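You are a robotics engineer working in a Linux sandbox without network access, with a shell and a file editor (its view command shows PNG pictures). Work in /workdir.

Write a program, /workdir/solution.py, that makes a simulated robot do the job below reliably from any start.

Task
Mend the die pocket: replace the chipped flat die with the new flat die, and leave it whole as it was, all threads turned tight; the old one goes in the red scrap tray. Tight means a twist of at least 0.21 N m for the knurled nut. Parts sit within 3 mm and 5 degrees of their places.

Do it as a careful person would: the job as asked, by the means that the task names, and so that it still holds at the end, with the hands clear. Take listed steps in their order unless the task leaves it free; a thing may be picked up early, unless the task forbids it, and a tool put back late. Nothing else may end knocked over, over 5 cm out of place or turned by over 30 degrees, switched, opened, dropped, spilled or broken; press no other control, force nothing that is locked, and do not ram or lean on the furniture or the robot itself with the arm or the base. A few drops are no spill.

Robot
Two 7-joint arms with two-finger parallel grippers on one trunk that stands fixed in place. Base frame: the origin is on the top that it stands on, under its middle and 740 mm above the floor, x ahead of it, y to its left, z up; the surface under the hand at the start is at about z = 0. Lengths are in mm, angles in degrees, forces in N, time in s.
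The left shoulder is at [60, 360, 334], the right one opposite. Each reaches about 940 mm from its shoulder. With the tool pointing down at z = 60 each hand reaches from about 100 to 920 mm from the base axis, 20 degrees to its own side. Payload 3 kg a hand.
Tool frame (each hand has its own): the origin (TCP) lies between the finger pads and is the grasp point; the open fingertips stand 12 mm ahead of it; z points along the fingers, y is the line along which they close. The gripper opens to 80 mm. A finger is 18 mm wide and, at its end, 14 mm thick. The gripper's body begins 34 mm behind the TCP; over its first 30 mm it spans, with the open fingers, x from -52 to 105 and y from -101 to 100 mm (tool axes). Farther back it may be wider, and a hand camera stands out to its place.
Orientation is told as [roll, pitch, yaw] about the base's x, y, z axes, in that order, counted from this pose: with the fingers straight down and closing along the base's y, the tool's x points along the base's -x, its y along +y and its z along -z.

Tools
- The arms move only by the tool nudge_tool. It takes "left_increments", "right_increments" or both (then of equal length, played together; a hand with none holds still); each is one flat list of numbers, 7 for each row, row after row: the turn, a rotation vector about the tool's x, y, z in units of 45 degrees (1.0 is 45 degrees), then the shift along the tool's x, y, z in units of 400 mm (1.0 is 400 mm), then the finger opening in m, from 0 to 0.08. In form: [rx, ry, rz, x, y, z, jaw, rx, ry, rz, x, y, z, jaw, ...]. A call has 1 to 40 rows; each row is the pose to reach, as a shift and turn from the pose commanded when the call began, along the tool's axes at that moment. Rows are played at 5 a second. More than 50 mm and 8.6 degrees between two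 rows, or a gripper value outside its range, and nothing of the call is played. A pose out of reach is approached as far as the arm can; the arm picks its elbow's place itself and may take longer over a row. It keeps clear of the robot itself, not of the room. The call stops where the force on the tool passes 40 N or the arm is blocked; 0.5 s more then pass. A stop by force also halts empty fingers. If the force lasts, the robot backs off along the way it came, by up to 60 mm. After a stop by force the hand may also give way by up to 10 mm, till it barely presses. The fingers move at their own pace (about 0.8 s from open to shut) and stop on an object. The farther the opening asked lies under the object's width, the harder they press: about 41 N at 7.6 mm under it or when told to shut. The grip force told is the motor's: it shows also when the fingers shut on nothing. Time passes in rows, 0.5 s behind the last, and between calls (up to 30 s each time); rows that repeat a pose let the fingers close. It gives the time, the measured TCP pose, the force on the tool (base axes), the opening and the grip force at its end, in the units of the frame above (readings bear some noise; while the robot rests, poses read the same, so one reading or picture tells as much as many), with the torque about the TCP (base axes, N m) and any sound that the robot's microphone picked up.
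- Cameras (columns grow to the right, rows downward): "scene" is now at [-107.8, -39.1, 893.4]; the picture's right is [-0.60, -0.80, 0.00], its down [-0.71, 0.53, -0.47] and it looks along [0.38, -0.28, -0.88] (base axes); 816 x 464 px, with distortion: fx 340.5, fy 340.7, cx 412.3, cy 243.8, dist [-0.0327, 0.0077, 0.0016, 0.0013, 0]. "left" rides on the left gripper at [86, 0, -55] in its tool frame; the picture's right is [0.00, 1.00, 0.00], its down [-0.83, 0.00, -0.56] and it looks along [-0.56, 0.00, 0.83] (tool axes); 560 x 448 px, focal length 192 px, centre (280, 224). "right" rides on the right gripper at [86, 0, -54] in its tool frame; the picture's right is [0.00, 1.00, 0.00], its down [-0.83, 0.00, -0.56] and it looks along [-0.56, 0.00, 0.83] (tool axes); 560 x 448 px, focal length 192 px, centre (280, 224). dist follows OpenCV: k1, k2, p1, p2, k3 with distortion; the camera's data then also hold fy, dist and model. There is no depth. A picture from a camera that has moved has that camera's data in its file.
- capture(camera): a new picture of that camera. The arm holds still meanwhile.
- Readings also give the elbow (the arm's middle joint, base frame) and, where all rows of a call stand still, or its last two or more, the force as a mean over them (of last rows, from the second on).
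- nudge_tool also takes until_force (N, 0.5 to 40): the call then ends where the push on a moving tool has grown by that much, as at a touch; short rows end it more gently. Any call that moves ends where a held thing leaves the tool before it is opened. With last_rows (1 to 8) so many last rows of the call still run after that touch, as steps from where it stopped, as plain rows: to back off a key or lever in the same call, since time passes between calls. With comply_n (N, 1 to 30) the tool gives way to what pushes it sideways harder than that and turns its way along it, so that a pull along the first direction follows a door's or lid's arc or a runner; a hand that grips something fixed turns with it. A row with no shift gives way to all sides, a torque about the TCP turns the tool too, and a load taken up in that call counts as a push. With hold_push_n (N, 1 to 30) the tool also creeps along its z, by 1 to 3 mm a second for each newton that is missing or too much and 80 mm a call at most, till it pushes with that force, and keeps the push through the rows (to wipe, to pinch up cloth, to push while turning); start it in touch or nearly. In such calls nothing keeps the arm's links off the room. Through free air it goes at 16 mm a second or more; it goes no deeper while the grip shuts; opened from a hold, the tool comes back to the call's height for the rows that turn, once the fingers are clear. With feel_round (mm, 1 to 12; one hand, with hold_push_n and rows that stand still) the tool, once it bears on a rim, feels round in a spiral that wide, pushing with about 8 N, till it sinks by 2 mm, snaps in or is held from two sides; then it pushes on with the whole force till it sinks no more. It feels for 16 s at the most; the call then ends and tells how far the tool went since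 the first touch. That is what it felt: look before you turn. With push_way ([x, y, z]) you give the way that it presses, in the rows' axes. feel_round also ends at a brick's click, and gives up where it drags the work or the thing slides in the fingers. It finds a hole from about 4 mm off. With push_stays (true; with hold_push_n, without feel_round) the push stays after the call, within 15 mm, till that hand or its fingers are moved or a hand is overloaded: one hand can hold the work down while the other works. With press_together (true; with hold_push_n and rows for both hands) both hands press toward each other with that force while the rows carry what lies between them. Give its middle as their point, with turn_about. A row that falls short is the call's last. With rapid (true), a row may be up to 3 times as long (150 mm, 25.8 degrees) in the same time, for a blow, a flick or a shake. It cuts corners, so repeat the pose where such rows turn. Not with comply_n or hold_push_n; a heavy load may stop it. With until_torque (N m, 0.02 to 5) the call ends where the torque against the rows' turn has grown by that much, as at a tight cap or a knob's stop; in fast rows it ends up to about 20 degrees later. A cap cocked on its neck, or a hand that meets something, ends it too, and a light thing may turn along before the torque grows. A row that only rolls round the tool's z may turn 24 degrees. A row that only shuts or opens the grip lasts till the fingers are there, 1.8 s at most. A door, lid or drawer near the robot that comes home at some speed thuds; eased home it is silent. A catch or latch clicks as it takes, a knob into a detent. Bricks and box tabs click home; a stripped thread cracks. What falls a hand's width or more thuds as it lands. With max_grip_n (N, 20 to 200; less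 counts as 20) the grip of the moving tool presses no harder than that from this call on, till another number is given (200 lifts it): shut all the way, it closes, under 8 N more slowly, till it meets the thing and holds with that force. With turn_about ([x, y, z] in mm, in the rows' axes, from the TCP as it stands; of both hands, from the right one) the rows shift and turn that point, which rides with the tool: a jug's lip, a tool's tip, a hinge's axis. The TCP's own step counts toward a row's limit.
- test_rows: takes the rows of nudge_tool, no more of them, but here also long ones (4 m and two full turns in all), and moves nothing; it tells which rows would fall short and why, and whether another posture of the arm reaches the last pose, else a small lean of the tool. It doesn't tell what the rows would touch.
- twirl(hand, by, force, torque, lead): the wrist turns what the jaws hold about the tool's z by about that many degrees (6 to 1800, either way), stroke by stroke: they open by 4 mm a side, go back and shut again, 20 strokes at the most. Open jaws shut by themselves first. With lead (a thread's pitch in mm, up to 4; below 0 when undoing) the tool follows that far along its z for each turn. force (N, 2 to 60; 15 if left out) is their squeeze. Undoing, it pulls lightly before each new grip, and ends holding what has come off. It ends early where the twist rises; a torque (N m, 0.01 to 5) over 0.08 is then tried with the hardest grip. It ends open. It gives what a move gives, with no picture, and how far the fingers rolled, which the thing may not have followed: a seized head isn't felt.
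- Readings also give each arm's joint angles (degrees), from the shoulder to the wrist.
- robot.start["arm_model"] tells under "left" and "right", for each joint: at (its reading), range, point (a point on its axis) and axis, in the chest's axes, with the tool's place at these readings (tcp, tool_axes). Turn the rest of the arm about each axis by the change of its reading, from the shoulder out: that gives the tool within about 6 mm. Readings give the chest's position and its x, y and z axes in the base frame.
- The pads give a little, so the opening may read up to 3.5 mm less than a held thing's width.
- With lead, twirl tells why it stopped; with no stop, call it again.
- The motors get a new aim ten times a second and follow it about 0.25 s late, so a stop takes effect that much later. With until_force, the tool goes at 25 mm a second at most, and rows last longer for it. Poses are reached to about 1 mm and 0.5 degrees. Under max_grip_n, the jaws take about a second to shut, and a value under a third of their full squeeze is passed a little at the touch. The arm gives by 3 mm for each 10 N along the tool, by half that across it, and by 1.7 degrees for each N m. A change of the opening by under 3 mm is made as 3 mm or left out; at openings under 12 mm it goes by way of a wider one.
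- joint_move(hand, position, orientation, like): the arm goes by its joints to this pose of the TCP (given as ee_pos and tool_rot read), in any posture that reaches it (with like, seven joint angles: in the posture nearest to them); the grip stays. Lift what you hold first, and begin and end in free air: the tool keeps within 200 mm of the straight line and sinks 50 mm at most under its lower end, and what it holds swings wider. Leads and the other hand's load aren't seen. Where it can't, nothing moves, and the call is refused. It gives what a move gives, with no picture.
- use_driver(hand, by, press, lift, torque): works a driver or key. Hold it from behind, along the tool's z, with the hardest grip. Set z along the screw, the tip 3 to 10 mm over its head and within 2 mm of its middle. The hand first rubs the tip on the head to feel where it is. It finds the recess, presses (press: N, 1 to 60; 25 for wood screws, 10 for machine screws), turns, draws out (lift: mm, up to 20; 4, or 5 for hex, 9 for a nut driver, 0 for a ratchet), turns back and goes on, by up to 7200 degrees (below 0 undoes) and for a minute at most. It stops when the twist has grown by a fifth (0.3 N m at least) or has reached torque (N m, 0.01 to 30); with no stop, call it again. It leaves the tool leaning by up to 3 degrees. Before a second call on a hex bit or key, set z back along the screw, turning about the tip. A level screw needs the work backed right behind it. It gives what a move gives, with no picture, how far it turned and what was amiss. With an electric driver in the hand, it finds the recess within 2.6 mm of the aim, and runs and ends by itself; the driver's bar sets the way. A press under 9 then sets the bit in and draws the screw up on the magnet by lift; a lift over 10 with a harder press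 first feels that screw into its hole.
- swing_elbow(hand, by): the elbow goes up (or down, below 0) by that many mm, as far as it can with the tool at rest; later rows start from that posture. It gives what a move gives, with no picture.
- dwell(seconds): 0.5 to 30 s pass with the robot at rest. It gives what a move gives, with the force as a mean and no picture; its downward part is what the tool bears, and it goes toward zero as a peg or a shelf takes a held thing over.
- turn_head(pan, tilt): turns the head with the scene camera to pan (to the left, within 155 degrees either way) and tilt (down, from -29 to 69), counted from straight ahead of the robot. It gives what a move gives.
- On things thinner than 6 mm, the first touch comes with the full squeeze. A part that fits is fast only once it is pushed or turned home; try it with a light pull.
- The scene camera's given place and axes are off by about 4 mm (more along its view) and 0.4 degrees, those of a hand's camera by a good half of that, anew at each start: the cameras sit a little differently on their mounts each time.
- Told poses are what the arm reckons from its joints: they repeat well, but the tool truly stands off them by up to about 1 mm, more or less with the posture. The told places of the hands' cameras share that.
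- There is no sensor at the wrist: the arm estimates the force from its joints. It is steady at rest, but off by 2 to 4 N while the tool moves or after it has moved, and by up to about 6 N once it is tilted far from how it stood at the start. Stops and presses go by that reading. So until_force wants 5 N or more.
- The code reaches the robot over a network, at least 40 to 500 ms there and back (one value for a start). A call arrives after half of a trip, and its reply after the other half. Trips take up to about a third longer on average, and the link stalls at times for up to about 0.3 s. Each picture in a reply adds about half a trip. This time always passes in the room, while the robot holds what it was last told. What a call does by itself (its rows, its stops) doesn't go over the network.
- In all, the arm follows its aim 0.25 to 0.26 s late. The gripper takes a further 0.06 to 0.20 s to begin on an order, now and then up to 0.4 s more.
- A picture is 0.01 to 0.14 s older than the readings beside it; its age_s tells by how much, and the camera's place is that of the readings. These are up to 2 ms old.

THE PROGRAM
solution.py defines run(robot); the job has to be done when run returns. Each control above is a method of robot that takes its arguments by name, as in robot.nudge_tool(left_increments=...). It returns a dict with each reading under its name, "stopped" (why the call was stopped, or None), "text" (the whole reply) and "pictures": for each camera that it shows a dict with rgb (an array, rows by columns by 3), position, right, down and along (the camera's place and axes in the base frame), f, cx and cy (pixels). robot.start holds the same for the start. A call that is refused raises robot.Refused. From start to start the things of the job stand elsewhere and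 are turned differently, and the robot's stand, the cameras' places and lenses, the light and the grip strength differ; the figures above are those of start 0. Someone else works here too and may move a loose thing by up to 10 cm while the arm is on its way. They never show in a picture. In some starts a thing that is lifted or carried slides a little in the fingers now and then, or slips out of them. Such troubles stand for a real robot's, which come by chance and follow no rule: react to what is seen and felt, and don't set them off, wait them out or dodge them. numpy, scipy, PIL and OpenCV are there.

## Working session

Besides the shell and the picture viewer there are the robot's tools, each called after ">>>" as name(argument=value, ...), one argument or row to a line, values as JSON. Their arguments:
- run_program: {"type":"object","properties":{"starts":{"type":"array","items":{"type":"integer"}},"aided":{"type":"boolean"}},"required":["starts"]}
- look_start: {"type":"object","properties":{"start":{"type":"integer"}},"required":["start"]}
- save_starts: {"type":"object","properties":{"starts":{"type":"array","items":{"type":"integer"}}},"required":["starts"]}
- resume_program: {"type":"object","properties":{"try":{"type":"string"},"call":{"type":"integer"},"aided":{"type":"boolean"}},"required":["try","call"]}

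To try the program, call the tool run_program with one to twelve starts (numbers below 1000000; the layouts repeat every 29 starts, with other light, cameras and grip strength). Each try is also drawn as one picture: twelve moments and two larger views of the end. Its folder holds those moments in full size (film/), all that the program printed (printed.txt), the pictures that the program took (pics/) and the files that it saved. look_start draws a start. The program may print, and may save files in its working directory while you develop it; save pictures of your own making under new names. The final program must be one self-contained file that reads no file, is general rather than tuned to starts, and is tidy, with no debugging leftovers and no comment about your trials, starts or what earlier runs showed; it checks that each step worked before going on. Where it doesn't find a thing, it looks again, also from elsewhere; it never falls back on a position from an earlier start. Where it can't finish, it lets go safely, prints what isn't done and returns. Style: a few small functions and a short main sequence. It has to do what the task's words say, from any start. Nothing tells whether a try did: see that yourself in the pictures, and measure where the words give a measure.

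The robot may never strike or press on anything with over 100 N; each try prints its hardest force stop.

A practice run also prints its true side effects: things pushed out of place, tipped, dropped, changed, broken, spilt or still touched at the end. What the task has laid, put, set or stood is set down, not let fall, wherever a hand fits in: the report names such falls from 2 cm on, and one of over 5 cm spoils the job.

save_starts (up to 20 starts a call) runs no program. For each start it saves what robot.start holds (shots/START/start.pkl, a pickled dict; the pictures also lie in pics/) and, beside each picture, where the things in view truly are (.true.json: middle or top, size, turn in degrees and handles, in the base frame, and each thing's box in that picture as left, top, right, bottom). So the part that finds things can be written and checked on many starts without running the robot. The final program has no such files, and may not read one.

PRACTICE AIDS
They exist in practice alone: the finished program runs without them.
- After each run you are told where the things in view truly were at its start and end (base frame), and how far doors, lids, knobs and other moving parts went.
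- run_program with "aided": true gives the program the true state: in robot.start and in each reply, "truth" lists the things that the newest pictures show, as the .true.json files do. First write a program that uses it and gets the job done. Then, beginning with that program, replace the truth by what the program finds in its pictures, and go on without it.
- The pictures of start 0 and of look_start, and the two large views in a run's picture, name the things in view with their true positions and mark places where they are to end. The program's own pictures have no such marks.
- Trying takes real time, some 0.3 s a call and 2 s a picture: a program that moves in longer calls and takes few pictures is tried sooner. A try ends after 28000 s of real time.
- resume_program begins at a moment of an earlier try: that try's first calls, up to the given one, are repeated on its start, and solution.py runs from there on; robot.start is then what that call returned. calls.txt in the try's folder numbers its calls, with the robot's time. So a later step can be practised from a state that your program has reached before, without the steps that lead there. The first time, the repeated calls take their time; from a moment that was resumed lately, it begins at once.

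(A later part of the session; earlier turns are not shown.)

View /workdir/dev/m0.png

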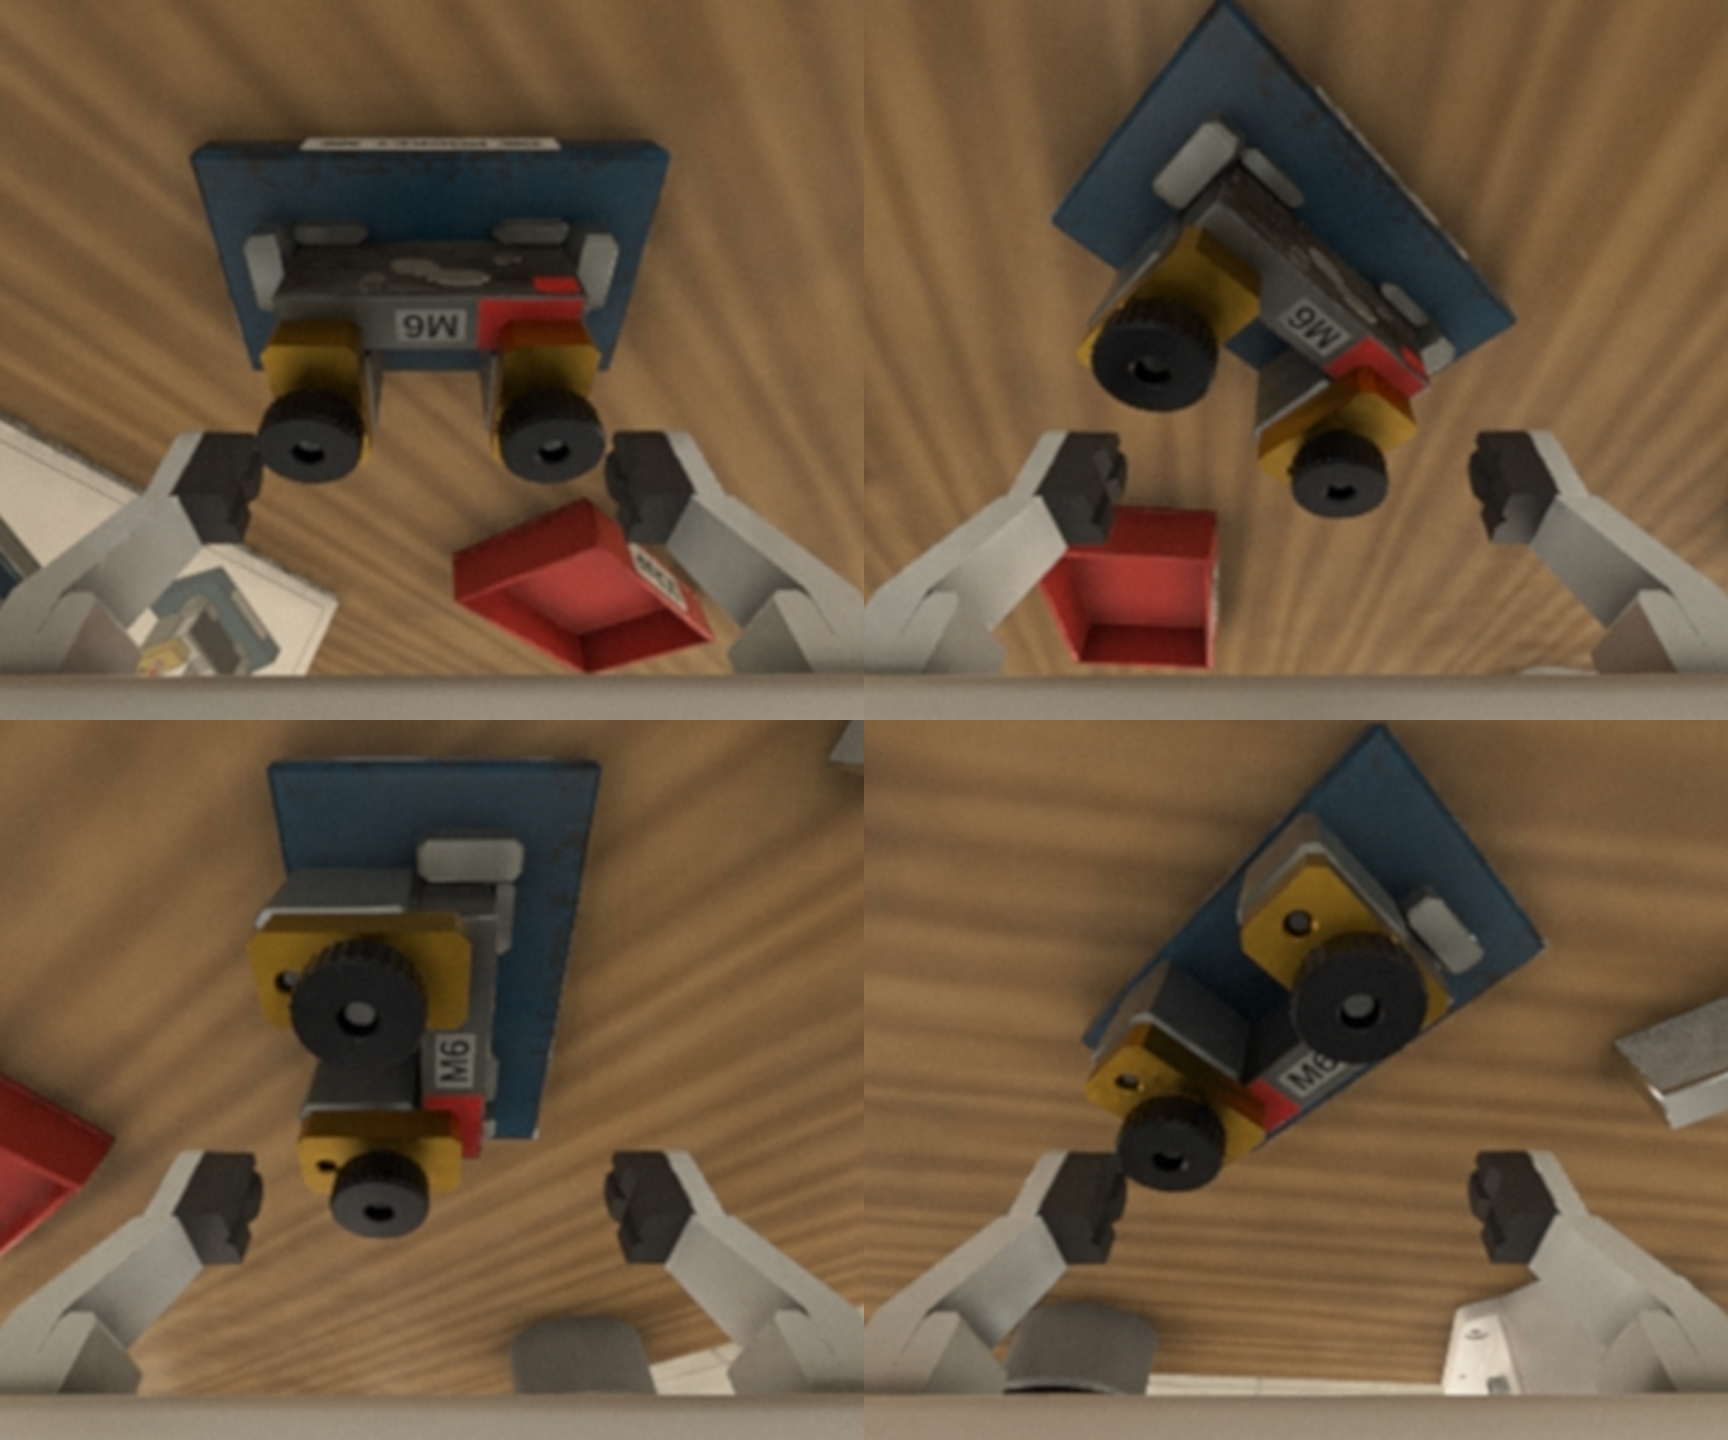

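View /workdir/dev/m1.png

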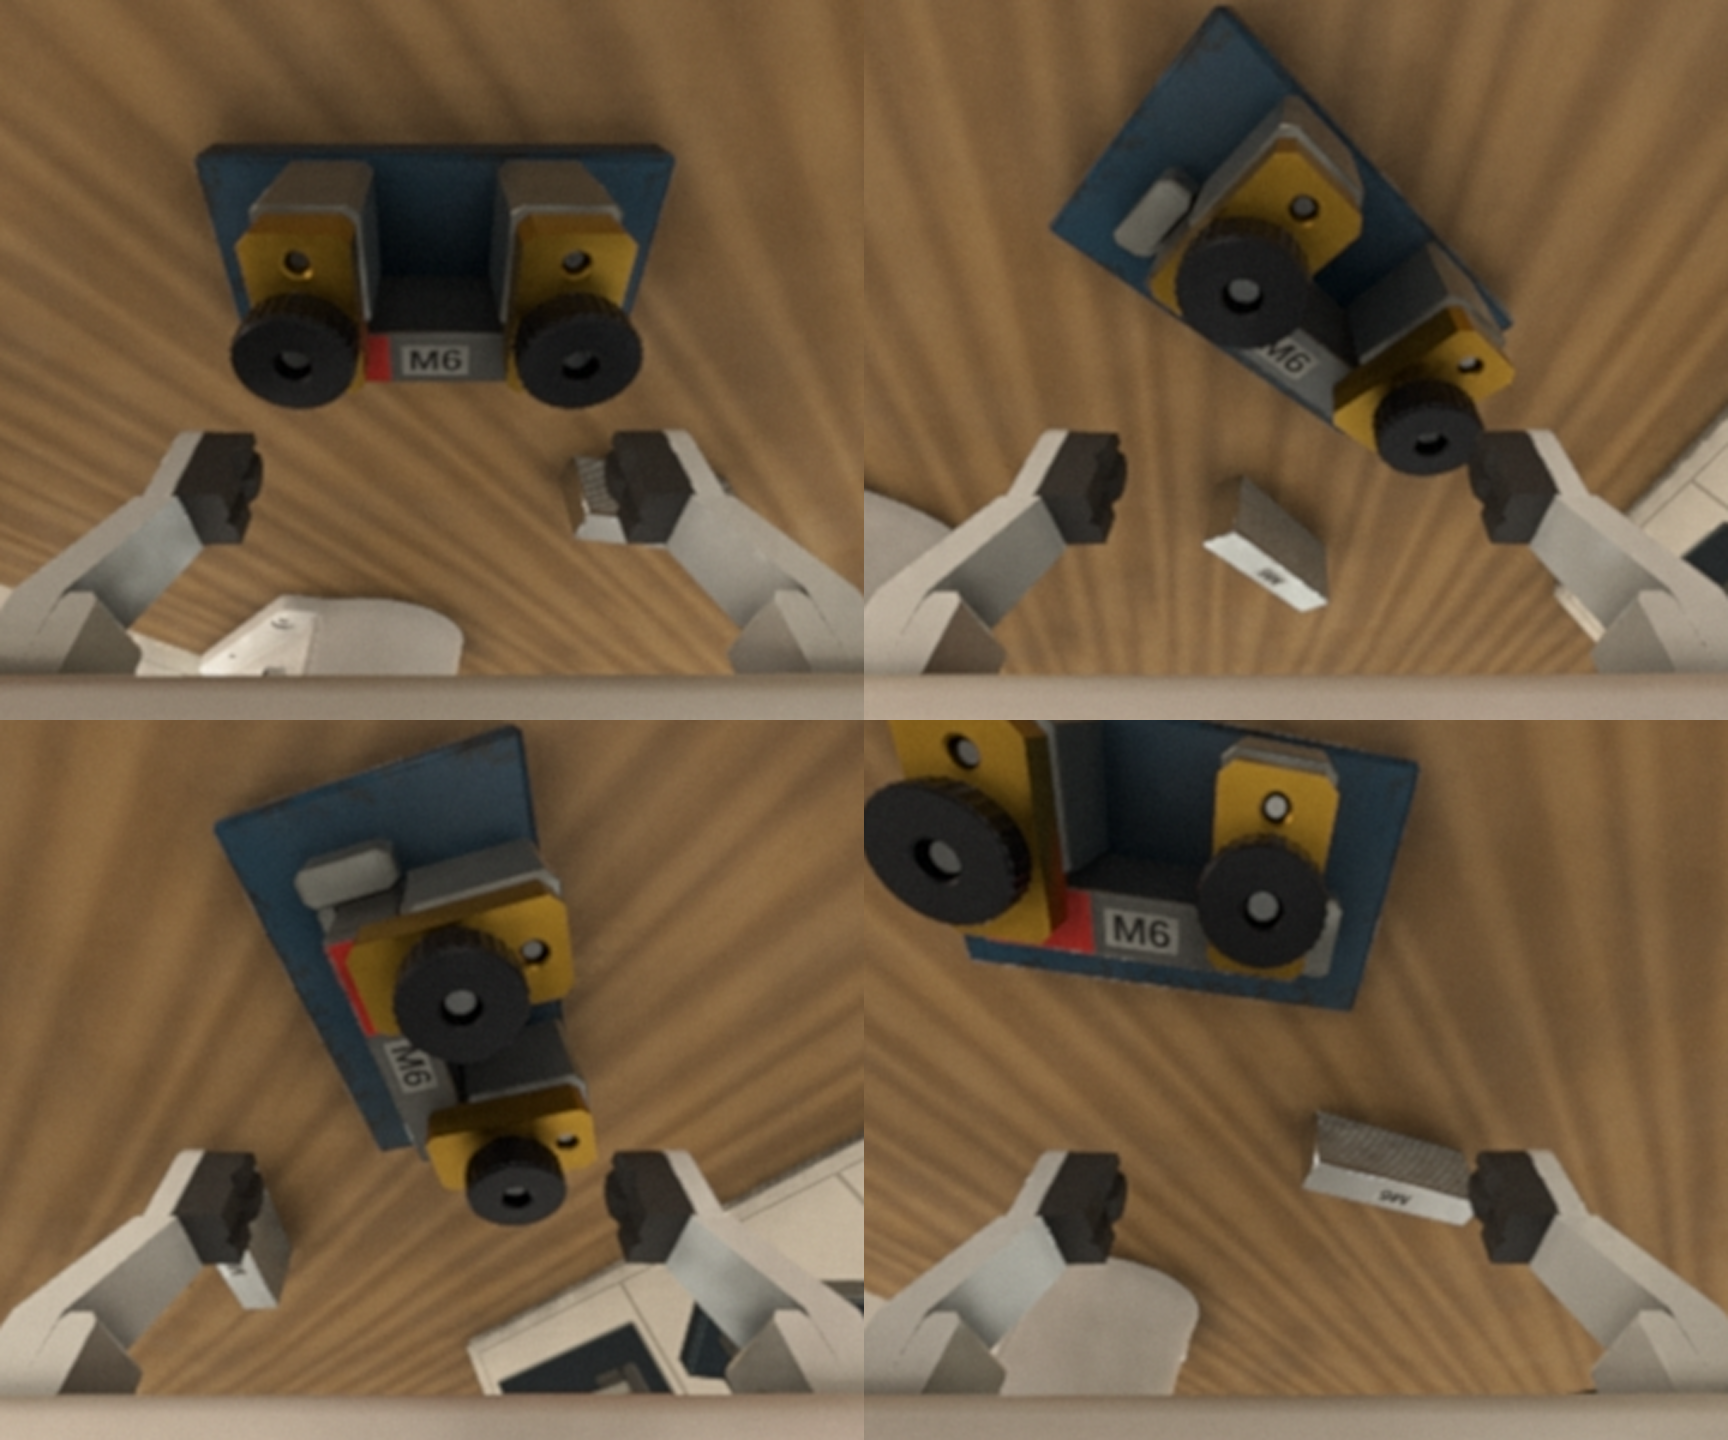

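```bash
cd /workdir; cat > dev/lib.py <<'EOF'
import numpy as np, pickle, os, sys, time
from scipy.spatial.transform import Rotation as Rot
R0 = np.diag([-1., 1., -1.])
def down(yaw): return Rot.from_euler('z', yaw, degrees=True).as_matrix() @ R0
def brief(r, hand):
    keep = [l for l in r['text'].split('\n') if not l.startswith(('chest', 'head', 'left_' if hand == 'right' else 'right_', hand+'_elbow'))]
    return ' | '.join(l.replace(hand+'_', '') for l in keep)
class Arm:
    shots = []
    def __init__(s, robot, hand):
        s.robot, s.hand = robot, hand
        s.take(robot.start)
        s.jaw = robot.start[hand+'_finger_gap']
        if robot.start[hand+'_grasp_force'] > 5: s.jaw = 0
    def take(s, r):
        s.r = r
        s.p = np.array(r[s.hand+'_ee_pos'], float)
        s.R = Rot.from_euler('xyz', r[s.hand+'_tool_rot'], degrees=True).as_matrix() @ R0
        return r
    def go(s, p=None, R=None, jaw=None, step=40., turn=8., hold=0, quiet=False, **kw):
        R = s.R if R is None else R
        p = s.p if p is None else p
        if jaw is not None: s.jaw = jaw
        d = s.R.T @ (np.array(p, float) - s.p)
        w = Rot.from_matrix(s.R.T @ R).as_rotvec(degrees=True)
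        n = int(max(1, np.ceil(np.linalg.norm(d)/step), np.ceil(np.linalg.norm(w)/turn)))
        rows = [[*(w*t/45), *(d*t/400), s.jaw/1000] for t in list(np.arange(1, n+1)/n) + [1]*hold]
        r = s.take(s.robot.nudge_tool(**{s.hand+'_increments': [float(v) for r in rows for v in r]}, **kw))
        if not quiet: print('GO', np.round(p, 1), kw, '->', brief(r, s.hand))
        return r
    def call(s, name, **kw):
        r = s.take(getattr(s.robot, name)(hand=s.hand, **kw))
        print(name.upper(), kw, '->', brief(r, s.hand))
        return r
    def snap(s, tag='', show=()):
        r = s.take(s.robot.capture(camera=s.hand))
        Arm.shots.append(dict(pic=r['pictures'][s.hand], p=s.p, R=s.R, truth=r.get('truth'), tag=tag, gap=r[s.hand+'_finger_gap'], hand=s.hand))
        pickle.dump(Arm.shots, open('shots.pkl', 'wb'))
        for t in r.get('truth', []):
            if any(k in t['name'] for k in show): print('   ', tag, t['name'], t.get('centre'), t['yaw'], t.get('tilt'))
        return r
def things(r, name): return [t for t in r['truth'] if t['name'] == name]
EOF
cat > solution.py <<'EOF'
import sys; sys.path.insert(0, '/workdir/dev')
from lib import *
def run(robot):
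    L, A = Arm(robot, 'left'), Arm(robot, 'right')
    A.go([*A.p[:2], 360]); r = A.go([350, -650, 360], down(-45))
    L.take(r)
    L.go([*L.p[:2], 360])
    P = things(robot.start, 'die pocket')[0]; yaw = P['yaw']
    nuts = things(robot.start, 'knurled nut')
    n = np.array(nuts[0]['centre'])
    L.go([n[0], n[1], 300], down(yaw-90), jaw=50)
    L.go([n[0], n[1], 110], down(yaw-90), hold=2)
    L.snap('above', ['nut', 'pocket'])
    L.go([n[0], n[1], 76], down(yaw-90), hold=2, step=15)
    L.snap('at', ['nut', 'pocket'])
    L.go(jaw=20, hold=4)
    L.snap('shut', ['nut', 'pocket'])
    for i in range(3):
        L.call('twirl', by=-360, force=30, lead=-1.25)
        L.snap('tw', ['nut', 'pocket'])
EOF
```

```text
(no output)
```

>>> run_program(
  starts=[2],
  aided=true,
)

```text
start 2: the program crashed; ended at 11 s after 6 calls; force stops 0; side effects: none; picture: runs/004_start2/film.png
truly, at the start (base frame, mm): die pocket middle [318.0, -126.0, 37.0], turned -40.0 degrees; flat die middle [320.0, -303.0, 17.0], turned 129.0 degrees; die clamp middle [304.0, -92.0, 56.0], turned -40.0 degrees; die clamp middle [355.0, -134.0, 56.0], turned -40.0 degrees; knurled nut middle [303.0, -93.0, 70.0], turned -40.0 degrees; knurled nut middle [354.0, -135.0, 70.0], turned -40.0 degrees; chipped flat die middle [315.0, -131.0, 33.0], turned -40.0 degrees; red scrap tray top [400.0, 130.0, 4.0], turned -90.0 degrees; leaflet middle [631.0, -172.0, 133.0], turned -94.0 degrees; scrap tray middle [400.0, 130.0, 15.0], turned -90.0 degrees; job card middle [660.0, 320.0, 0.0], turned -103.0 degrees
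truly, at the end (base frame, mm): die pocket middle [318.0, -126.0, 37.0], turned -40.0 degrees; flat die middle [320.0, -303.0, 17.0], turned 129.0 degrees; die clamp middle [304.0, -92.0, 56.0], turned -40.0 degrees; die clamp middle [355.0, -134.0, 56.0], turned -40.0 degrees; knurled nut middle [303.0, -93.0, 70.0], turned -40.0 degrees; knurled nut middle [354.0, -135.0, 70.0], turned -40.0 degrees; chipped flat die middle [315.0, -131.0, 33.0], turned -40.0 degrees; red scrap tray top [400.0, 130.0, 4.0], turned -90.0 degrees; scrap tray middle [400.0, 130.0, 15.0], turned -90.0 degrees; leaflet middle [631.0, -172.0, 133.0], turned -94.0 degrees
GO [ 416.9 -310.4  360. ] {} -> clock: 1.0 | ee_pos: [416.5, -310.4, 360.0] | tool_rot: [0.1, 0.0, -0.1] | wrist_force: [-0.4, -0.4, -1.7] | moment: [-0.01, 0.0, -0.05] | finger_gap: 80.0 | grasp_force: 0.0 | joint angles: [4.3, -35.1, 3.2, 147.9, 2.1, 67.2, 6.2] | right joints allow a turn about the tool's z of: [170.0, -270.0]
GO [ 350 -650  360] {} -> clock: 3.5 | ee_pos: [349.4, -650.6, 360.1] | tool_rot: [0.2, 0.1, -45.2] | wrist_force: [-0.3, 0.2, -0.6] | moment: [-0.11, -0.1, 0.11] | finger_gap: 80.0 | grasp_force: 0.0 | joint angles: [-22.9, -27.0, -20.1, 140.1, -9.6, 65.9, 8.2] | right joints allow a turn about the tool's z of: [120.0, -260.0]
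GO [555.1  71.2 360. ] {} -> clock: 4.5 | ee_pos: [555.4, 71.4, 360.8] | tool_rot: [0.0, -0.1, 0.1] | wrist_force: [0.9, -0.5, 2.0] | moment: [0.12, 0.08, 0.01] | finger_gap: 80.0 | grasp_force: 0.1 | joint angles: [26.2, 3.2, 4.1, 110.3, -0.3, 66.4, 30.5] | left joints allow a turn about the tool's z of: [240.0, -80.0]
GO [303. -93. 300.] {} -> clock: 8.8 | ee_pos: [302.5, -93.5, 299.3] | tool_rot: [0.0, -0.2, -130.2] | wrist_force: [1.8, 1.0, 1.6] | moment: [0.05, 0.19, -0.01] | finger_gap: 50.0 | grasp_force: 0.1 | joint angles: [42.8, -3.8, 18.8, 127.9, 1.7, 55.7, -69.6] | left joints allow a turn about the tool's z of: [140.0, -190.0]
GO [303. -93. 110.] {} -> clock: 10.8 | ee_pos: [302.9, -92.4, 110.5] | tool_rot: [0.0, -0.1, -130.2] | wrist_force: [2.2, -0.6, 2.2] | mean force: [2.13, -0.87, 1.67] | moment: [0.05, 0.29, 0.09] | finger_gap: 50.0 | grasp_force: 0.1 | joint angles: [43.7, 17.1, 17.1, 134.7, -10.0, 29.2, -61.3] | left joints allow a turn about the tool's z of: [180.0, -220.0]
Traceback (most recent call last):
  File "solution.py", line 13, in run
    L.snap('above', ['nut', 'pocket'])
    ~~~~~~^^^^^^^^^^^^^^^^^^^^^^^^^^^^
  File "/workdir/dev/lib.py", line 36, in snap
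    r = s.take(s.robot.capture(camera=s.hand))
  File "/workdir/dev/lib.py", line 17, in take
    s.p = np.array(r[s.hand+'_ee_pos'], float)
                   ~^^^^^^^^^^^^^^^^^^
KeyError: 'left_ee_pos'
```

```bash
cd /workdir; sed -i "s/r = s.take(s.robot.capture(camera=s.hand))/r = s.robot.capture(camera=s.hand)/; s/gap=r\[s.hand+'_finger_gap'\]/gap=s.r[s.hand+'_finger_gap']/" dev/lib.py
```

```text
(no output)
```

>>> run_program(
  starts=[2],
  aided=true,
)

```text
start 2: the program ran to its end; ended at 107 s after 16 calls; force stops 0; side effects: none; picture: runs/005_start2/film.png
truly, at the start (base frame, mm): die pocket middle [318.0, -126.0, 37.0], turned -40.0 degrees; flat die middle [320.0, -303.0, 17.0], turned 129.0 degrees; die clamp middle [304.0, -92.0, 56.0], turned -40.0 degrees; die clamp middle [355.0, -134.0, 56.0], turned -40.0 degrees; knurled nut middle [303.0, -93.0, 70.0], turned -40.0 degrees; knurled nut middle [354.0, -135.0, 70.0], turned -40.0 degrees; chipped flat die middle [315.0, -131.0, 33.0], turned -40.0 degrees; red scrap tray top [400.0, 130.0, 4.0], turned -90.0 degrees; leaflet middle [631.0, -172.0, 133.0], turned -94.0 degrees; scrap tray middle [400.0, 130.0, 15.0], turned -90.0 degrees; job card middle [660.0, 320.0, 0.0], turned -103.0 degrees
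truly, at the end (base frame, mm): die pocket middle [318.0, -126.0, 37.0], turned -40.0 degrees; flat die middle [320.0, -303.0, 17.0], turned 129.0 degrees; die clamp middle [304.0, -92.0, 56.0], turned -40.0 degrees; die clamp middle [354.0, -134.0, 56.0], turned -40.0 degrees; knurled nut middle [303.0, -92.0, 74.0], turned -39.0 degrees; knurled nut middle [354.0, -135.0, 70.0], turned -40.0 degrees; chipped flat die middle [314.0, -130.0, 33.0], turned -40.0 degrees; red scrap tray top [400.0, 130.0, 4.0], turned -90.0 degrees; scrap tray middle [400.0, 130.0, 15.0], turned -90.0 degrees; leaflet middle [631.0, -172.0, 133.0], turned -94.0 degrees
{} -> clock: 12.2 | ee_pos: [302.5, -92.7, 75.6] | tool_rot: [-0.1, 0.0, -130.0] | wrist_force: [2.3, -0.2, 3.5] | mean force: [2.22, -0.23, 3.27] | moment: [0.13, 0.32, -0.04] | finger_gap: 50.0 | grasp_force: 0.0 | joint angles: [47.0, 22.1, 13.5, 134.0, -11.9, 25.0, -59.7] | left joints allow a turn about the tool's z of: [180.0, -220.0]
    at die pocket [318.0, -126.0, 37.0] -40.0 0
    at knurled nut [303.0, -93.0, 70.0] -40.0 0
    at knurled nut [354.0, -135.0, 70.0] -40.0 0
GO [302.5 -92.7  75.6] {} -> clock: 14.3 | ee_pos: [302.9, -92.9, 75.7] | tool_rot: [0.0, 0.0, -130.0] | wrist_force: [1.5, 0.7, 3.1] | mean force: [1.8, 0.31, 3.25] | moment: [0.0, 0.2, 0.0] | finger_gap: 27.4 | grasp_force: 35.6 | joint angles: [47.0, 22.1, 13.4, 134.0, -11.9, 25.0, -59.7] | left joints allow a turn about the tool's z of: [180.0, -220.0]
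    shut die pocket [318.0, -126.0, 37.0] -40.0 0
    shut knurled nut [303.0, -92.0, 70.0] -40.0 0
    shut knurled nut [354.0, -135.0, 70.0] -40.0 0
TWIRL {'by': -360, 'force': 30, 'lead': -1.25} -> clock: 38.9 | ee_pos: [303.1, -92.7, 77.4] | tool_rot: [0.0, -0.2, 49.9] | wrist_force: [0.8, -0.1, 1.3] | mean force: [0.73, -0.08, 1.29] | moment: [0.06, 0.03, -0.06] | finger_gap: 42.4 | grasp_force: 0.1 | joint angles: [76.6, 21.8, -13.5, 134.0, 11.3, 25.2, 103.7] | fingers rolled: -360.0 | strokes: 3
    tw die pocket [318.0, -126.0, 37.0] -40.0 0
    tw knurled nut [303.0, -92.0, 71.0] -40.0 0
    tw knurled nut [354.0, -135.0, 70.0] -40.0 0
TWIRL {'by': -360, 'force': 30, 'lead': -1.25} -> clock: 72.8 | ee_pos: [302.9, -92.9, 78.6] | tool_rot: [0.1, 0.1, 50.1] | wrist_force: [1.1, 0.6, 1.3] | mean force: [1.13, 0.63, 1.29] | moment: [0.02, 0.12, 0.0] | finger_gap: 42.4 | grasp_force: 0.0 | joint angles: [75.0, 21.5, -12.0, 134.0, 10.6, 25.4, 104.3] | fingers rolled: -360.0 | strokes: 3
    tw die pocket [318.0, -126.0, 37.0] -40.0 0
    tw knurled nut [303.0, -92.0, 72.0] -40.0 0
    tw knurled nut [354.0, -135.0, 70.0] -40.0 0
TWIRL {'by': -360, 'force': 30, 'lead': -1.25} -> clock: 107.0 | ee_pos: [302.8, -92.5, 80.3] | tool_rot: [-0.1, -0.1, 50.5] | wrist_force: [1.9, -1.5, 1.8] | mean force: [1.88, -1.51, 1.79] | moment: [0.17, 0.19, 0.02] | finger_gap: 42.4 | grasp_force: 0.0 | joint angles: [76.6, 21.3, -13.5, 134.2, 11.2, 25.4, 104.3] | fingers rolled: -360.0 | strokes: 3
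    tw die pocket [318.0, -126.0, 37.0] -40.0 0
    tw knurled nut [303.0, -92.0, 74.0] -39.0 0
    tw knurled nut [354.0, -135.0, 70.0] -40.0 0
```

```bash
cd /workdir; cat > solution.py <<'EOF'
import sys; sys.path.insert(0, '/workdir/dev')
from lib import *
def run(robot):
    L = Arm(robot, 'left')
    for i in range(8):
        t = time.time()
        r = L.call('twirl', by=-360, force=30, lead=-1.25)
        t1 = time.time()
        L.snap('tw', ['nut'])
        print('wall', t1-t, time.time()-t1)
        if r['left_grasp_force'] > 3: break
    L.go(L.p+[0,0,20], step=10, hold=2)
    L.snap('up', ['nut', 'pocket'])
EOF
```

```text
(no output)
```

>>> resume_program(
  try="runs/005_start2",
  call=15,
  aided=true,
)

```text
start 2: the program ran to its end; ended at 230 s after 10 calls; force stops 0; side effects: none; picture: runs/006_start2/film.png
truly, at the start (base frame, mm): die pocket middle [318.0, -126.0, 37.0], turned -40.0 degrees; flat die middle [320.0, -303.0, 17.0], turned 129.0 degrees; die clamp middle [304.0, -92.0, 56.0], turned -40.0 degrees; die clamp middle [355.0, -134.0, 56.0], turned -40.0 degrees; knurled nut middle [303.0, -93.0, 70.0], turned -40.0 degrees; knurled nut middle [354.0, -135.0, 70.0], turned -40.0 degrees; chipped flat die middle [315.0, -131.0, 33.0], turned -40.0 degrees; red scrap tray top [400.0, 130.0, 4.0], turned -90.0 degrees; leaflet middle [631.0, -172.0, 133.0], turned -94.0 degrees; scrap tray middle [400.0, 130.0, 15.0], turned -90.0 degrees; job card middle [660.0, 320.0, 0.0], turned -103.0 degrees
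truly, at the end (base frame, mm): die pocket middle [318.0, -126.0, 37.0], turned -40.0 degrees; flat die middle [320.0, -303.0, 17.0], turned 129.0 degrees; die clamp middle [304.0, -91.0, 56.0], turned -40.0 degrees; die clamp middle [354.0, -134.0, 56.0], turned -40.0 degrees; knurled nut middle [303.0, -92.0, 77.0], turned 160.0 degrees; knurled nut middle [354.0, -135.0, 70.0], turned -40.0 degrees; chipped flat die middle [314.0, -130.0, 33.0], turned -40.0 degrees; red scrap tray top [400.0, 130.0, 4.0], turned -90.0 degrees; scrap tray middle [400.0, 130.0, 15.0], turned -90.0 degrees; leaflet middle [631.0, -172.0, 133.0], turned -94.0 degrees
by': -360, 'force': 30, 'lead': -1.25} -> clock: 141.1 | ee_pos: [303.3, -92.2, 81.9] | tool_rot: [0.2, 0.0, 50.7] | wrist_force: [1.8, -0.1, 3.0] | mean force: [1.78, -0.09, 3.03] | moment: [0.02, 0.2, 0.04] | finger_gap: 42.4 | grasp_force: 0.1 | joint angles: [76.6, 21.2, -13.6, 134.1, 11.4, 25.9, 104.2] | fingers rolled: -360.0 | strokes: 3
    tw knurled nut [303.0, -92.0, 75.0] -39.0 0
    tw knurled nut [354.0, -135.0, 70.0] -40.0 0
wall 18.568542957305908 0.906702995300293
TWIRL {'by': -360, 'force': 30, 'lead': -1.25} -> clock: 175.2 | ee_pos: [303.4, -92.3, 82.6] | tool_rot: [-0.2, 0.1, 50.7] | wrist_force: [1.2, -0.4, 1.6] | mean force: [1.23, -0.41, 1.59] | moment: [0.12, 0.07, 0.05] | finger_gap: 42.4 | grasp_force: 0.1 | joint angles: [76.5, 20.9, -13.5, 134.4, 11.1, 25.5, 104.5] | fingers rolled: -360.0 | strokes: 3
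    tw knurled nut [303.0, -92.0, 76.0] -40.0 0
    tw knurled nut [354.0, -135.0, 70.0] -40.0 0
wall 19.85031008720398 0.856088399887085
TWIRL {'by': -360, 'force': 30, 'lead': -1.25} -> clock: 209.4 | ee_pos: [303.0, -92.6, 83.6] | tool_rot: [0.1, 0.1, 50.6] | wrist_force: [2.1, -0.4, 2.3] | mean force: [2.13, -0.44, 2.29] | moment: [0.03, 0.23, 0.1] | finger_gap: 42.4 | grasp_force: 0.2 | joint angles: [77.1, 20.9, -14.1, 134.2, 11.7, 26.1, 103.9] | fingers rolled: -360.0 | strokes: 3
    tw knurled nut [303.0, -92.0, 77.0] -40.0 0
    tw knurled nut [354.0, -135.0, 70.0] -40.0 0
wall 21.06711506843567 1.0803537368774414
TWIRL {'by': -360, 'force': 30, 'lead': -1.25} -> clock: 227.9 | ee_pos: [303.3, -91.1, 88.6] | tool_rot: [0.1, 0.2, 70.8] | wrist_force: [0.2, 0.4, 0.4] | moment: [0.01, 0.02, -0.03] | finger_gap: 27.4 | grasp_force: 27.6 | joint angles: [91.0, 22.1, -27.1, 134.0, 21.9, 27.8, 116.9] | fingers rolled: -200.0 | strokes: 2 | stopped: it has come off its thread and is still held
    tw knurled nut [303.0, -92.0, 83.0] 160.0 0
    tw knurled nut [354.0, -135.0, 70.0] -40.0 0
wall 11.038528680801392 1.021806240081787
GO [303.3 -91.1 108.6] {} -> clock: 229.4 | ee_pos: [303.4, -91.2, 108.9] | tool_rot: [0.1, 0.2, 70.8] | wrist_force: [0.7, 0.2, 1.2] | mean force: [0.91, 0.12, 1.2] | moment: [-0.02, 0.05, -0.06] | finger_gap: 42.4 | grasp_force: 0.2 | joint angles: [97.4, 20.1, -33.8, 134.2, 22.5, 30.7, 116.5] | left joints allow a turn about the tool's z of: [360.0, -20.0]
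    up die pocket [318.0, -126.0, 37.0] -40.0 0
    up knurled nut [303.0, -92.0, 77.0] 160.0 0
    up knurled nut [354.0, -135.0, 70.0] -40.0 0
```

```bash
cd /workdir; cat runs/006*/printed.txt
```

```text
TWIRL {'by': -360, 'force': 30, 'lead': -1.25} -> clock: 141.1 | ee_pos: [303.3, -92.2, 81.9] | tool_rot: [0.2, 0.0, 50.7] | wrist_force: [1.8, -0.1, 3.0] | mean force: [1.78, -0.09, 3.03] | moment: [0.02, 0.2, 0.04] | finger_gap: 42.4 | grasp_force: 0.1 | joint angles: [76.6, 21.2, -13.6, 134.1, 11.4, 25.9, 104.2] | fingers rolled: -360.0 | strokes: 3
    tw knurled nut [303.0, -92.0, 75.0] -39.0 0
    tw knurled nut [354.0, -135.0, 70.0] -40.0 0
wall 18.568542957305908 0.906702995300293
TWIRL {'by': -360, 'force': 30, 'lead': -1.25} -> clock: 175.2 | ee_pos: [303.4, -92.3, 82.6] | tool_rot: [-0.2, 0.1, 50.7] | wrist_force: [1.2, -0.4, 1.6] | mean force: [1.23, -0.41, 1.59] | moment: [0.12, 0.07, 0.05] | finger_gap: 42.4 | grasp_force: 0.1 | joint angles: [76.5, 20.9, -13.5, 134.4, 11.1, 25.5, 104.5] | fingers rolled: -360.0 | strokes: 3
    tw knurled nut [303.0, -92.0, 76.0] -40.0 0
    tw knurled nut [354.0, -135.0, 70.0] -40.0 0
wall 19.85031008720398 0.856088399887085
TWIRL {'by': -360, 'force': 30, 'lead': -1.25} -> clock: 209.4 | ee_pos: [303.0, -92.6, 83.6] | tool_rot: [0.1, 0.1, 50.6] | wrist_force: [2.1, -0.4, 2.3] | mean force: [2.13, -0.44, 2.29] | moment: [0.03, 0.23, 0.1] | finger_gap: 42.4 | grasp_force: 0.2 | joint angles: [77.1, 20.9, -14.1, 134.2, 11.7, 26.1, 103.9] | fingers rolled: -360.0 | strokes: 3
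    tw knurled nut [303.0, -92.0, 77.0] -40.0 0
    tw knurled nut [354.0, -135.0, 70.0] -40.0 0
wall 21.06711506843567 1.0803537368774414
TWIRL {'by': -360, 'force': 30, 'lead': -1.25} -> clock: 227.9 | ee_pos: [303.3, -91.1, 88.6] | tool_rot: [0.1, 0.2, 70.8] | wrist_force: [0.2, 0.4, 0.4] | moment: [0.01, 0.02, -0.03] | finger_gap: 27.4 | grasp_force: 27.6 | joint angles: [91.0, 22.1, -27.1, 134.0, 21.9, 27.8, 116.9] | fingers rolled: -200.0 | strokes: 2 | stopped: it has come off its thread and is still held
    tw knurled nut [303.0, -92.0, 83.0] 160.0 0
    tw knurled nut [354.0, -135.0, 70.0] -40.0 0
wall 11.038528680801392 1.021806240081787
GO [303.3 -91.1 108.6] {} -> clock: 229.4 | ee_pos: [303.4, -91.2, 108.9] | tool_rot: [0.1, 0.2, 70.8] | wrist_force: [0.7, 0.2, 1.2] | mean force: [0.91, 0.12, 1.2] | moment: [-0.02, 0.05, -0.06] | finger_gap: 42.4 | grasp_force: 0.2 | joint angles: [97.4, 20.1, -33.8, 134.2, 22.5, 30.7, 116.5] | left joints allow a turn about the tool's z of: [360.0, -20.0]
    up die pocket [318.0, -126.0, 37.0] -40.0 0
    up knurled nut [303.0, -92.0, 77.0] 160.0 0
    up knurled nut [354.0, -135.0, 70.0] -40.0 0
```

```bash
cd /workdir; cat >> dev/lib.py <<'EOF'
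def rows(A, rs, **kw):
    t = time.time()
    r = A.take(A.robot.nudge_tool(**{A.hand+'_increments': [float(v) for q in rs for v in q]}, **kw))
    A.jaw = rs[-1][6]*1000
    print('ROWS', len(rs), kw, 'wall %.1f' % (time.time()-t), '->', brief(r, A.hand))
    return r
def strokes(A, span, n, rise, grip=20, wide=36, last_open=False):
    """from the shut start yaw: turn by span, open, back, shut; n times"""
    k = int(np.ceil(abs(span)/24)); rs = []; z = 0
    for i in range(n):
        rs += [[0, 0, span*(j+1)/k/45, 0, 0, z/400, grip/1000] for j in range(k)]
        z -= rise
        rs += [[0, 0, span/45, 0, 0, z/400, grip/1000], [0, 0, span/45, 0, 0, z/400, wide/1000]]
        rs += [[0, 0, span*(k-j-1)/k/45, 0, 0, z/400, wide/1000] for j in range(k)]
        rs += [[0, 0, 0, 0, 0, z/400, wide/1000], [0, 0, 0, 0, 0, z/400, grip/1000]]
    return rows(A, rs)
EOF
cat > solution.py <<'EOF'
import sys; sys.path.insert(0, '/workdir/dev')
from lib import *
def run(robot):
    L, A = Arm(robot, 'left'), Arm(robot, 'right')
    A.go([*A.p[:2], 360]); r = A.go([350, -650, 360], down(-45))
    L.take(r)
    L.go([*L.p[:2], 360])
    P = things(robot.start, 'die pocket')[0]; yaw = P['yaw']
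    nuts = things(robot.start, 'knurled nut')
    park = [(200, 60), (200, 0)]
    L.go([300, -100, 300], down(yaw-90), jaw=50)
    for k in range(2):
        n = np.array(nuts[k]['centre'])
        L.go([n[0], n[1], 110], down(-170), hold=2, jaw=50)
        L.go([n[0], n[1], 76], down(-170), hold=2, step=15)
        L.go(jaw=20, hold=1)
        for i in range(7):
            strokes(L, -180, 2, 0.625, wide=38) if i < 6 else strokes(L, -180, 2, 0.4, wide=38)
            L.snap('tw', ['nut', 'pocket'])
        L.go(L.p+[0,0,3], step=3, hold=2, until_force=8)
        L.go(L.p+[0,0,12], step=4, hold=2, until_force=8)
        L.snap('nut up', ['nut', 'pocket'])
        L.go([*L.p[:2], 110]); L.go([*park[k], 110], down(-130))
        L.go([*park[k], 25], down(-130))
        L.snap('nut low', ['nut'])
        L.go([*park[k], 8], step=3, until_force=6)
        L.go(jaw=45, hold=1)
        L.go([*park[k], 40], hold=1)
        L.snap('nut parked', ['nut'])
        L.go([*park[k], 120], hold=1)
        L.snap('nut parked', ['nut'])
EOF
```

```text
(no output)
```

>>> run_program(
  starts=[2],
  aided=true,
)

```text
start 2: the program ran to its end; ended at 195 s after 64 calls; force stops 0; side effects: none; picture: runs/007_start2/film.png
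truly, at the start (base frame, mm): die pocket middle [318.0, -126.0, 37.0], turned -40.0 degrees; flat die middle [320.0, -303.0, 17.0], turned 129.0 degrees; die clamp middle [304.0, -92.0, 56.0], turned -40.0 degrees; die clamp middle [355.0, -134.0, 56.0], turned -40.0 degrees; knurled nut middle [303.0, -93.0, 70.0], turned -40.0 degrees; knurled nut middle [354.0, -135.0, 70.0], turned -40.0 degrees; chipped flat die middle [315.0, -131.0, 33.0], turned -40.0 degrees; red scrap tray top [400.0, 130.0, 4.0], turned -90.0 degrees; leaflet middle [631.0, -172.0, 133.0], turned -94.0 degrees; scrap tray middle [400.0, 130.0, 15.0], turned -90.0 degrees; job card middle [660.0, 320.0, 0.0], turned -103.0 degrees
truly, at the end (base frame, mm): die pocket middle [319.0, -126.0, 37.0], turned -40.0 degrees; flat die middle [320.0, -303.0, 17.0], turned 129.0 degrees; die clamp middle [304.0, -92.0, 56.0], turned -40.0 degrees; die clamp middle [355.0, -134.0, 56.0], turned -40.0 degrees; knurled nut middle [200.0, 60.0, 8.0], turned 6.0 degrees; knurled nut middle [201.0, 0.0, 8.0], turned 7.0 degrees; chipped flat die middle [315.0, -131.0, 33.0], turned -40.0 degrees; scrap tray middle [400.0, 130.0, 15.0], turned -90.0 degrees
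l's z of: [130.0, -260.0]
GO [200   0 110] {} -> clock: 188.2 | ee_pos: [199.5, -0.3, 109.0] | tool_rot: [0.2, 0.2, -129.8] | wrist_force: [1.7, -0.6, 1.2] | moment: [0.17, 0.08, -0.08] | finger_gap: 26.8 | grasp_force: 35.3 | joint angles: [43.2, 1.2, 25.3, 158.8, -2.3, 19.9, -59.2] | left joints allow a turn about the tool's z of: [150.0, -180.0]
GO [200   0  25] {} -> clock: 189.4 | ee_pos: [199.8, 0.1, 24.9] | tool_rot: [-0.1, -0.4, -129.9] | wrist_force: [2.4, -0.2, 3.1] | moment: [0.06, 0.24, -0.04] | finger_gap: 26.8 | grasp_force: 35.9 | joint angles: [52.4, 19.6, 10.0, 154.7, -26.8, 6.6, -41.5] | left joints allow a turn about the tool's z of: [200.0, -230.0]
    nut low knurled nut [200.0, 60.0, 8.0] 6.0 0
    nut low knurled nut [201.0, 1.0, 19.0] 7.0 0
GO [200   0   8] {'until_force': 6} -> clock: 191.3 | ee_pos: [199.9, -1.0, 14.0] | tool_rot: [-0.1, -0.3, -129.9] | wrist_force: [0.8, -0.7, 1.6] | moment: [0.18, 0.05, -0.01] | finger_gap: 26.8 | grasp_force: 35.2 | joint angles: [54.8, 21.9, 7.4, 153.7, -28.3, 5.1, -40.1] | left joints allow a turn about the tool's z of: [200.0, -230.0] | stopped in row 6 (left hand): the force on the tool changed by as much as was asked; the commanded pose now lies on the row's line, as far along as the tool got
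GO [199.9  -1.   14. ] {} -> clock: 192.7 | ee_pos: [199.9, -1.0, 13.9] | tool_rot: [-0.1, -0.3, -129.9] | wrist_force: [0.8, -0.6, 1.9] | mean force: [0.78, -0.59, 2.06] | moment: [0.18, 0.05, -0.01] | finger_gap: 44.6 | grasp_force: 0.2 | joint angles: [54.8, 21.9, 7.4, 153.7, -28.3, 5.1, -40.1] | left joints allow a turn about the tool's z of: [200.0, -230.0]
GO [200   0  40] {} -> clock: 193.7 | ee_pos: [199.8, 0.3, 39.8] | tool_rot: [-0.1, -0.3, -129.9] | wrist_force: [1.6, -1.2, 0.6] | moment: [0.24, 0.16, 0.01] | finger_gap: 44.6 | grasp_force: 0.1 | joint angles: [48.7, 16.6, 14.1, 155.8, -24.5, 8.8, -43.4] | left joints allow a turn about the tool's z of: [200.0, -230.0]
    nut parked knurled nut [200.0, 60.0, 8.0] 6.0 0
    nut parked knurled nut [201.0, 0.0, 8.0] 7.0 0
GO [200   0 120] {} -> clock: 195.3 | ee_pos: [199.7, 0.4, 120.9] | tool_rot: [-0.1, -0.4, -129.9] | wrist_force: [2.3, -0.7, 2.3] | moment: [0.07, 0.24, -0.04] | finger_gap: 44.6 | grasp_force: 0.1 | joint angles: [37.1, -1.5, 32.1, 159.0, 3.0, 22.2, -63.5] | left joints allow a turn about the tool's z of: [140.0, -180.0]
    nut parked knurled nut [200.0, 60.0, 8.0] 6.0 0
    nut parked knurled nut [201.0, 0.0, 8.0] 7.0 0
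```

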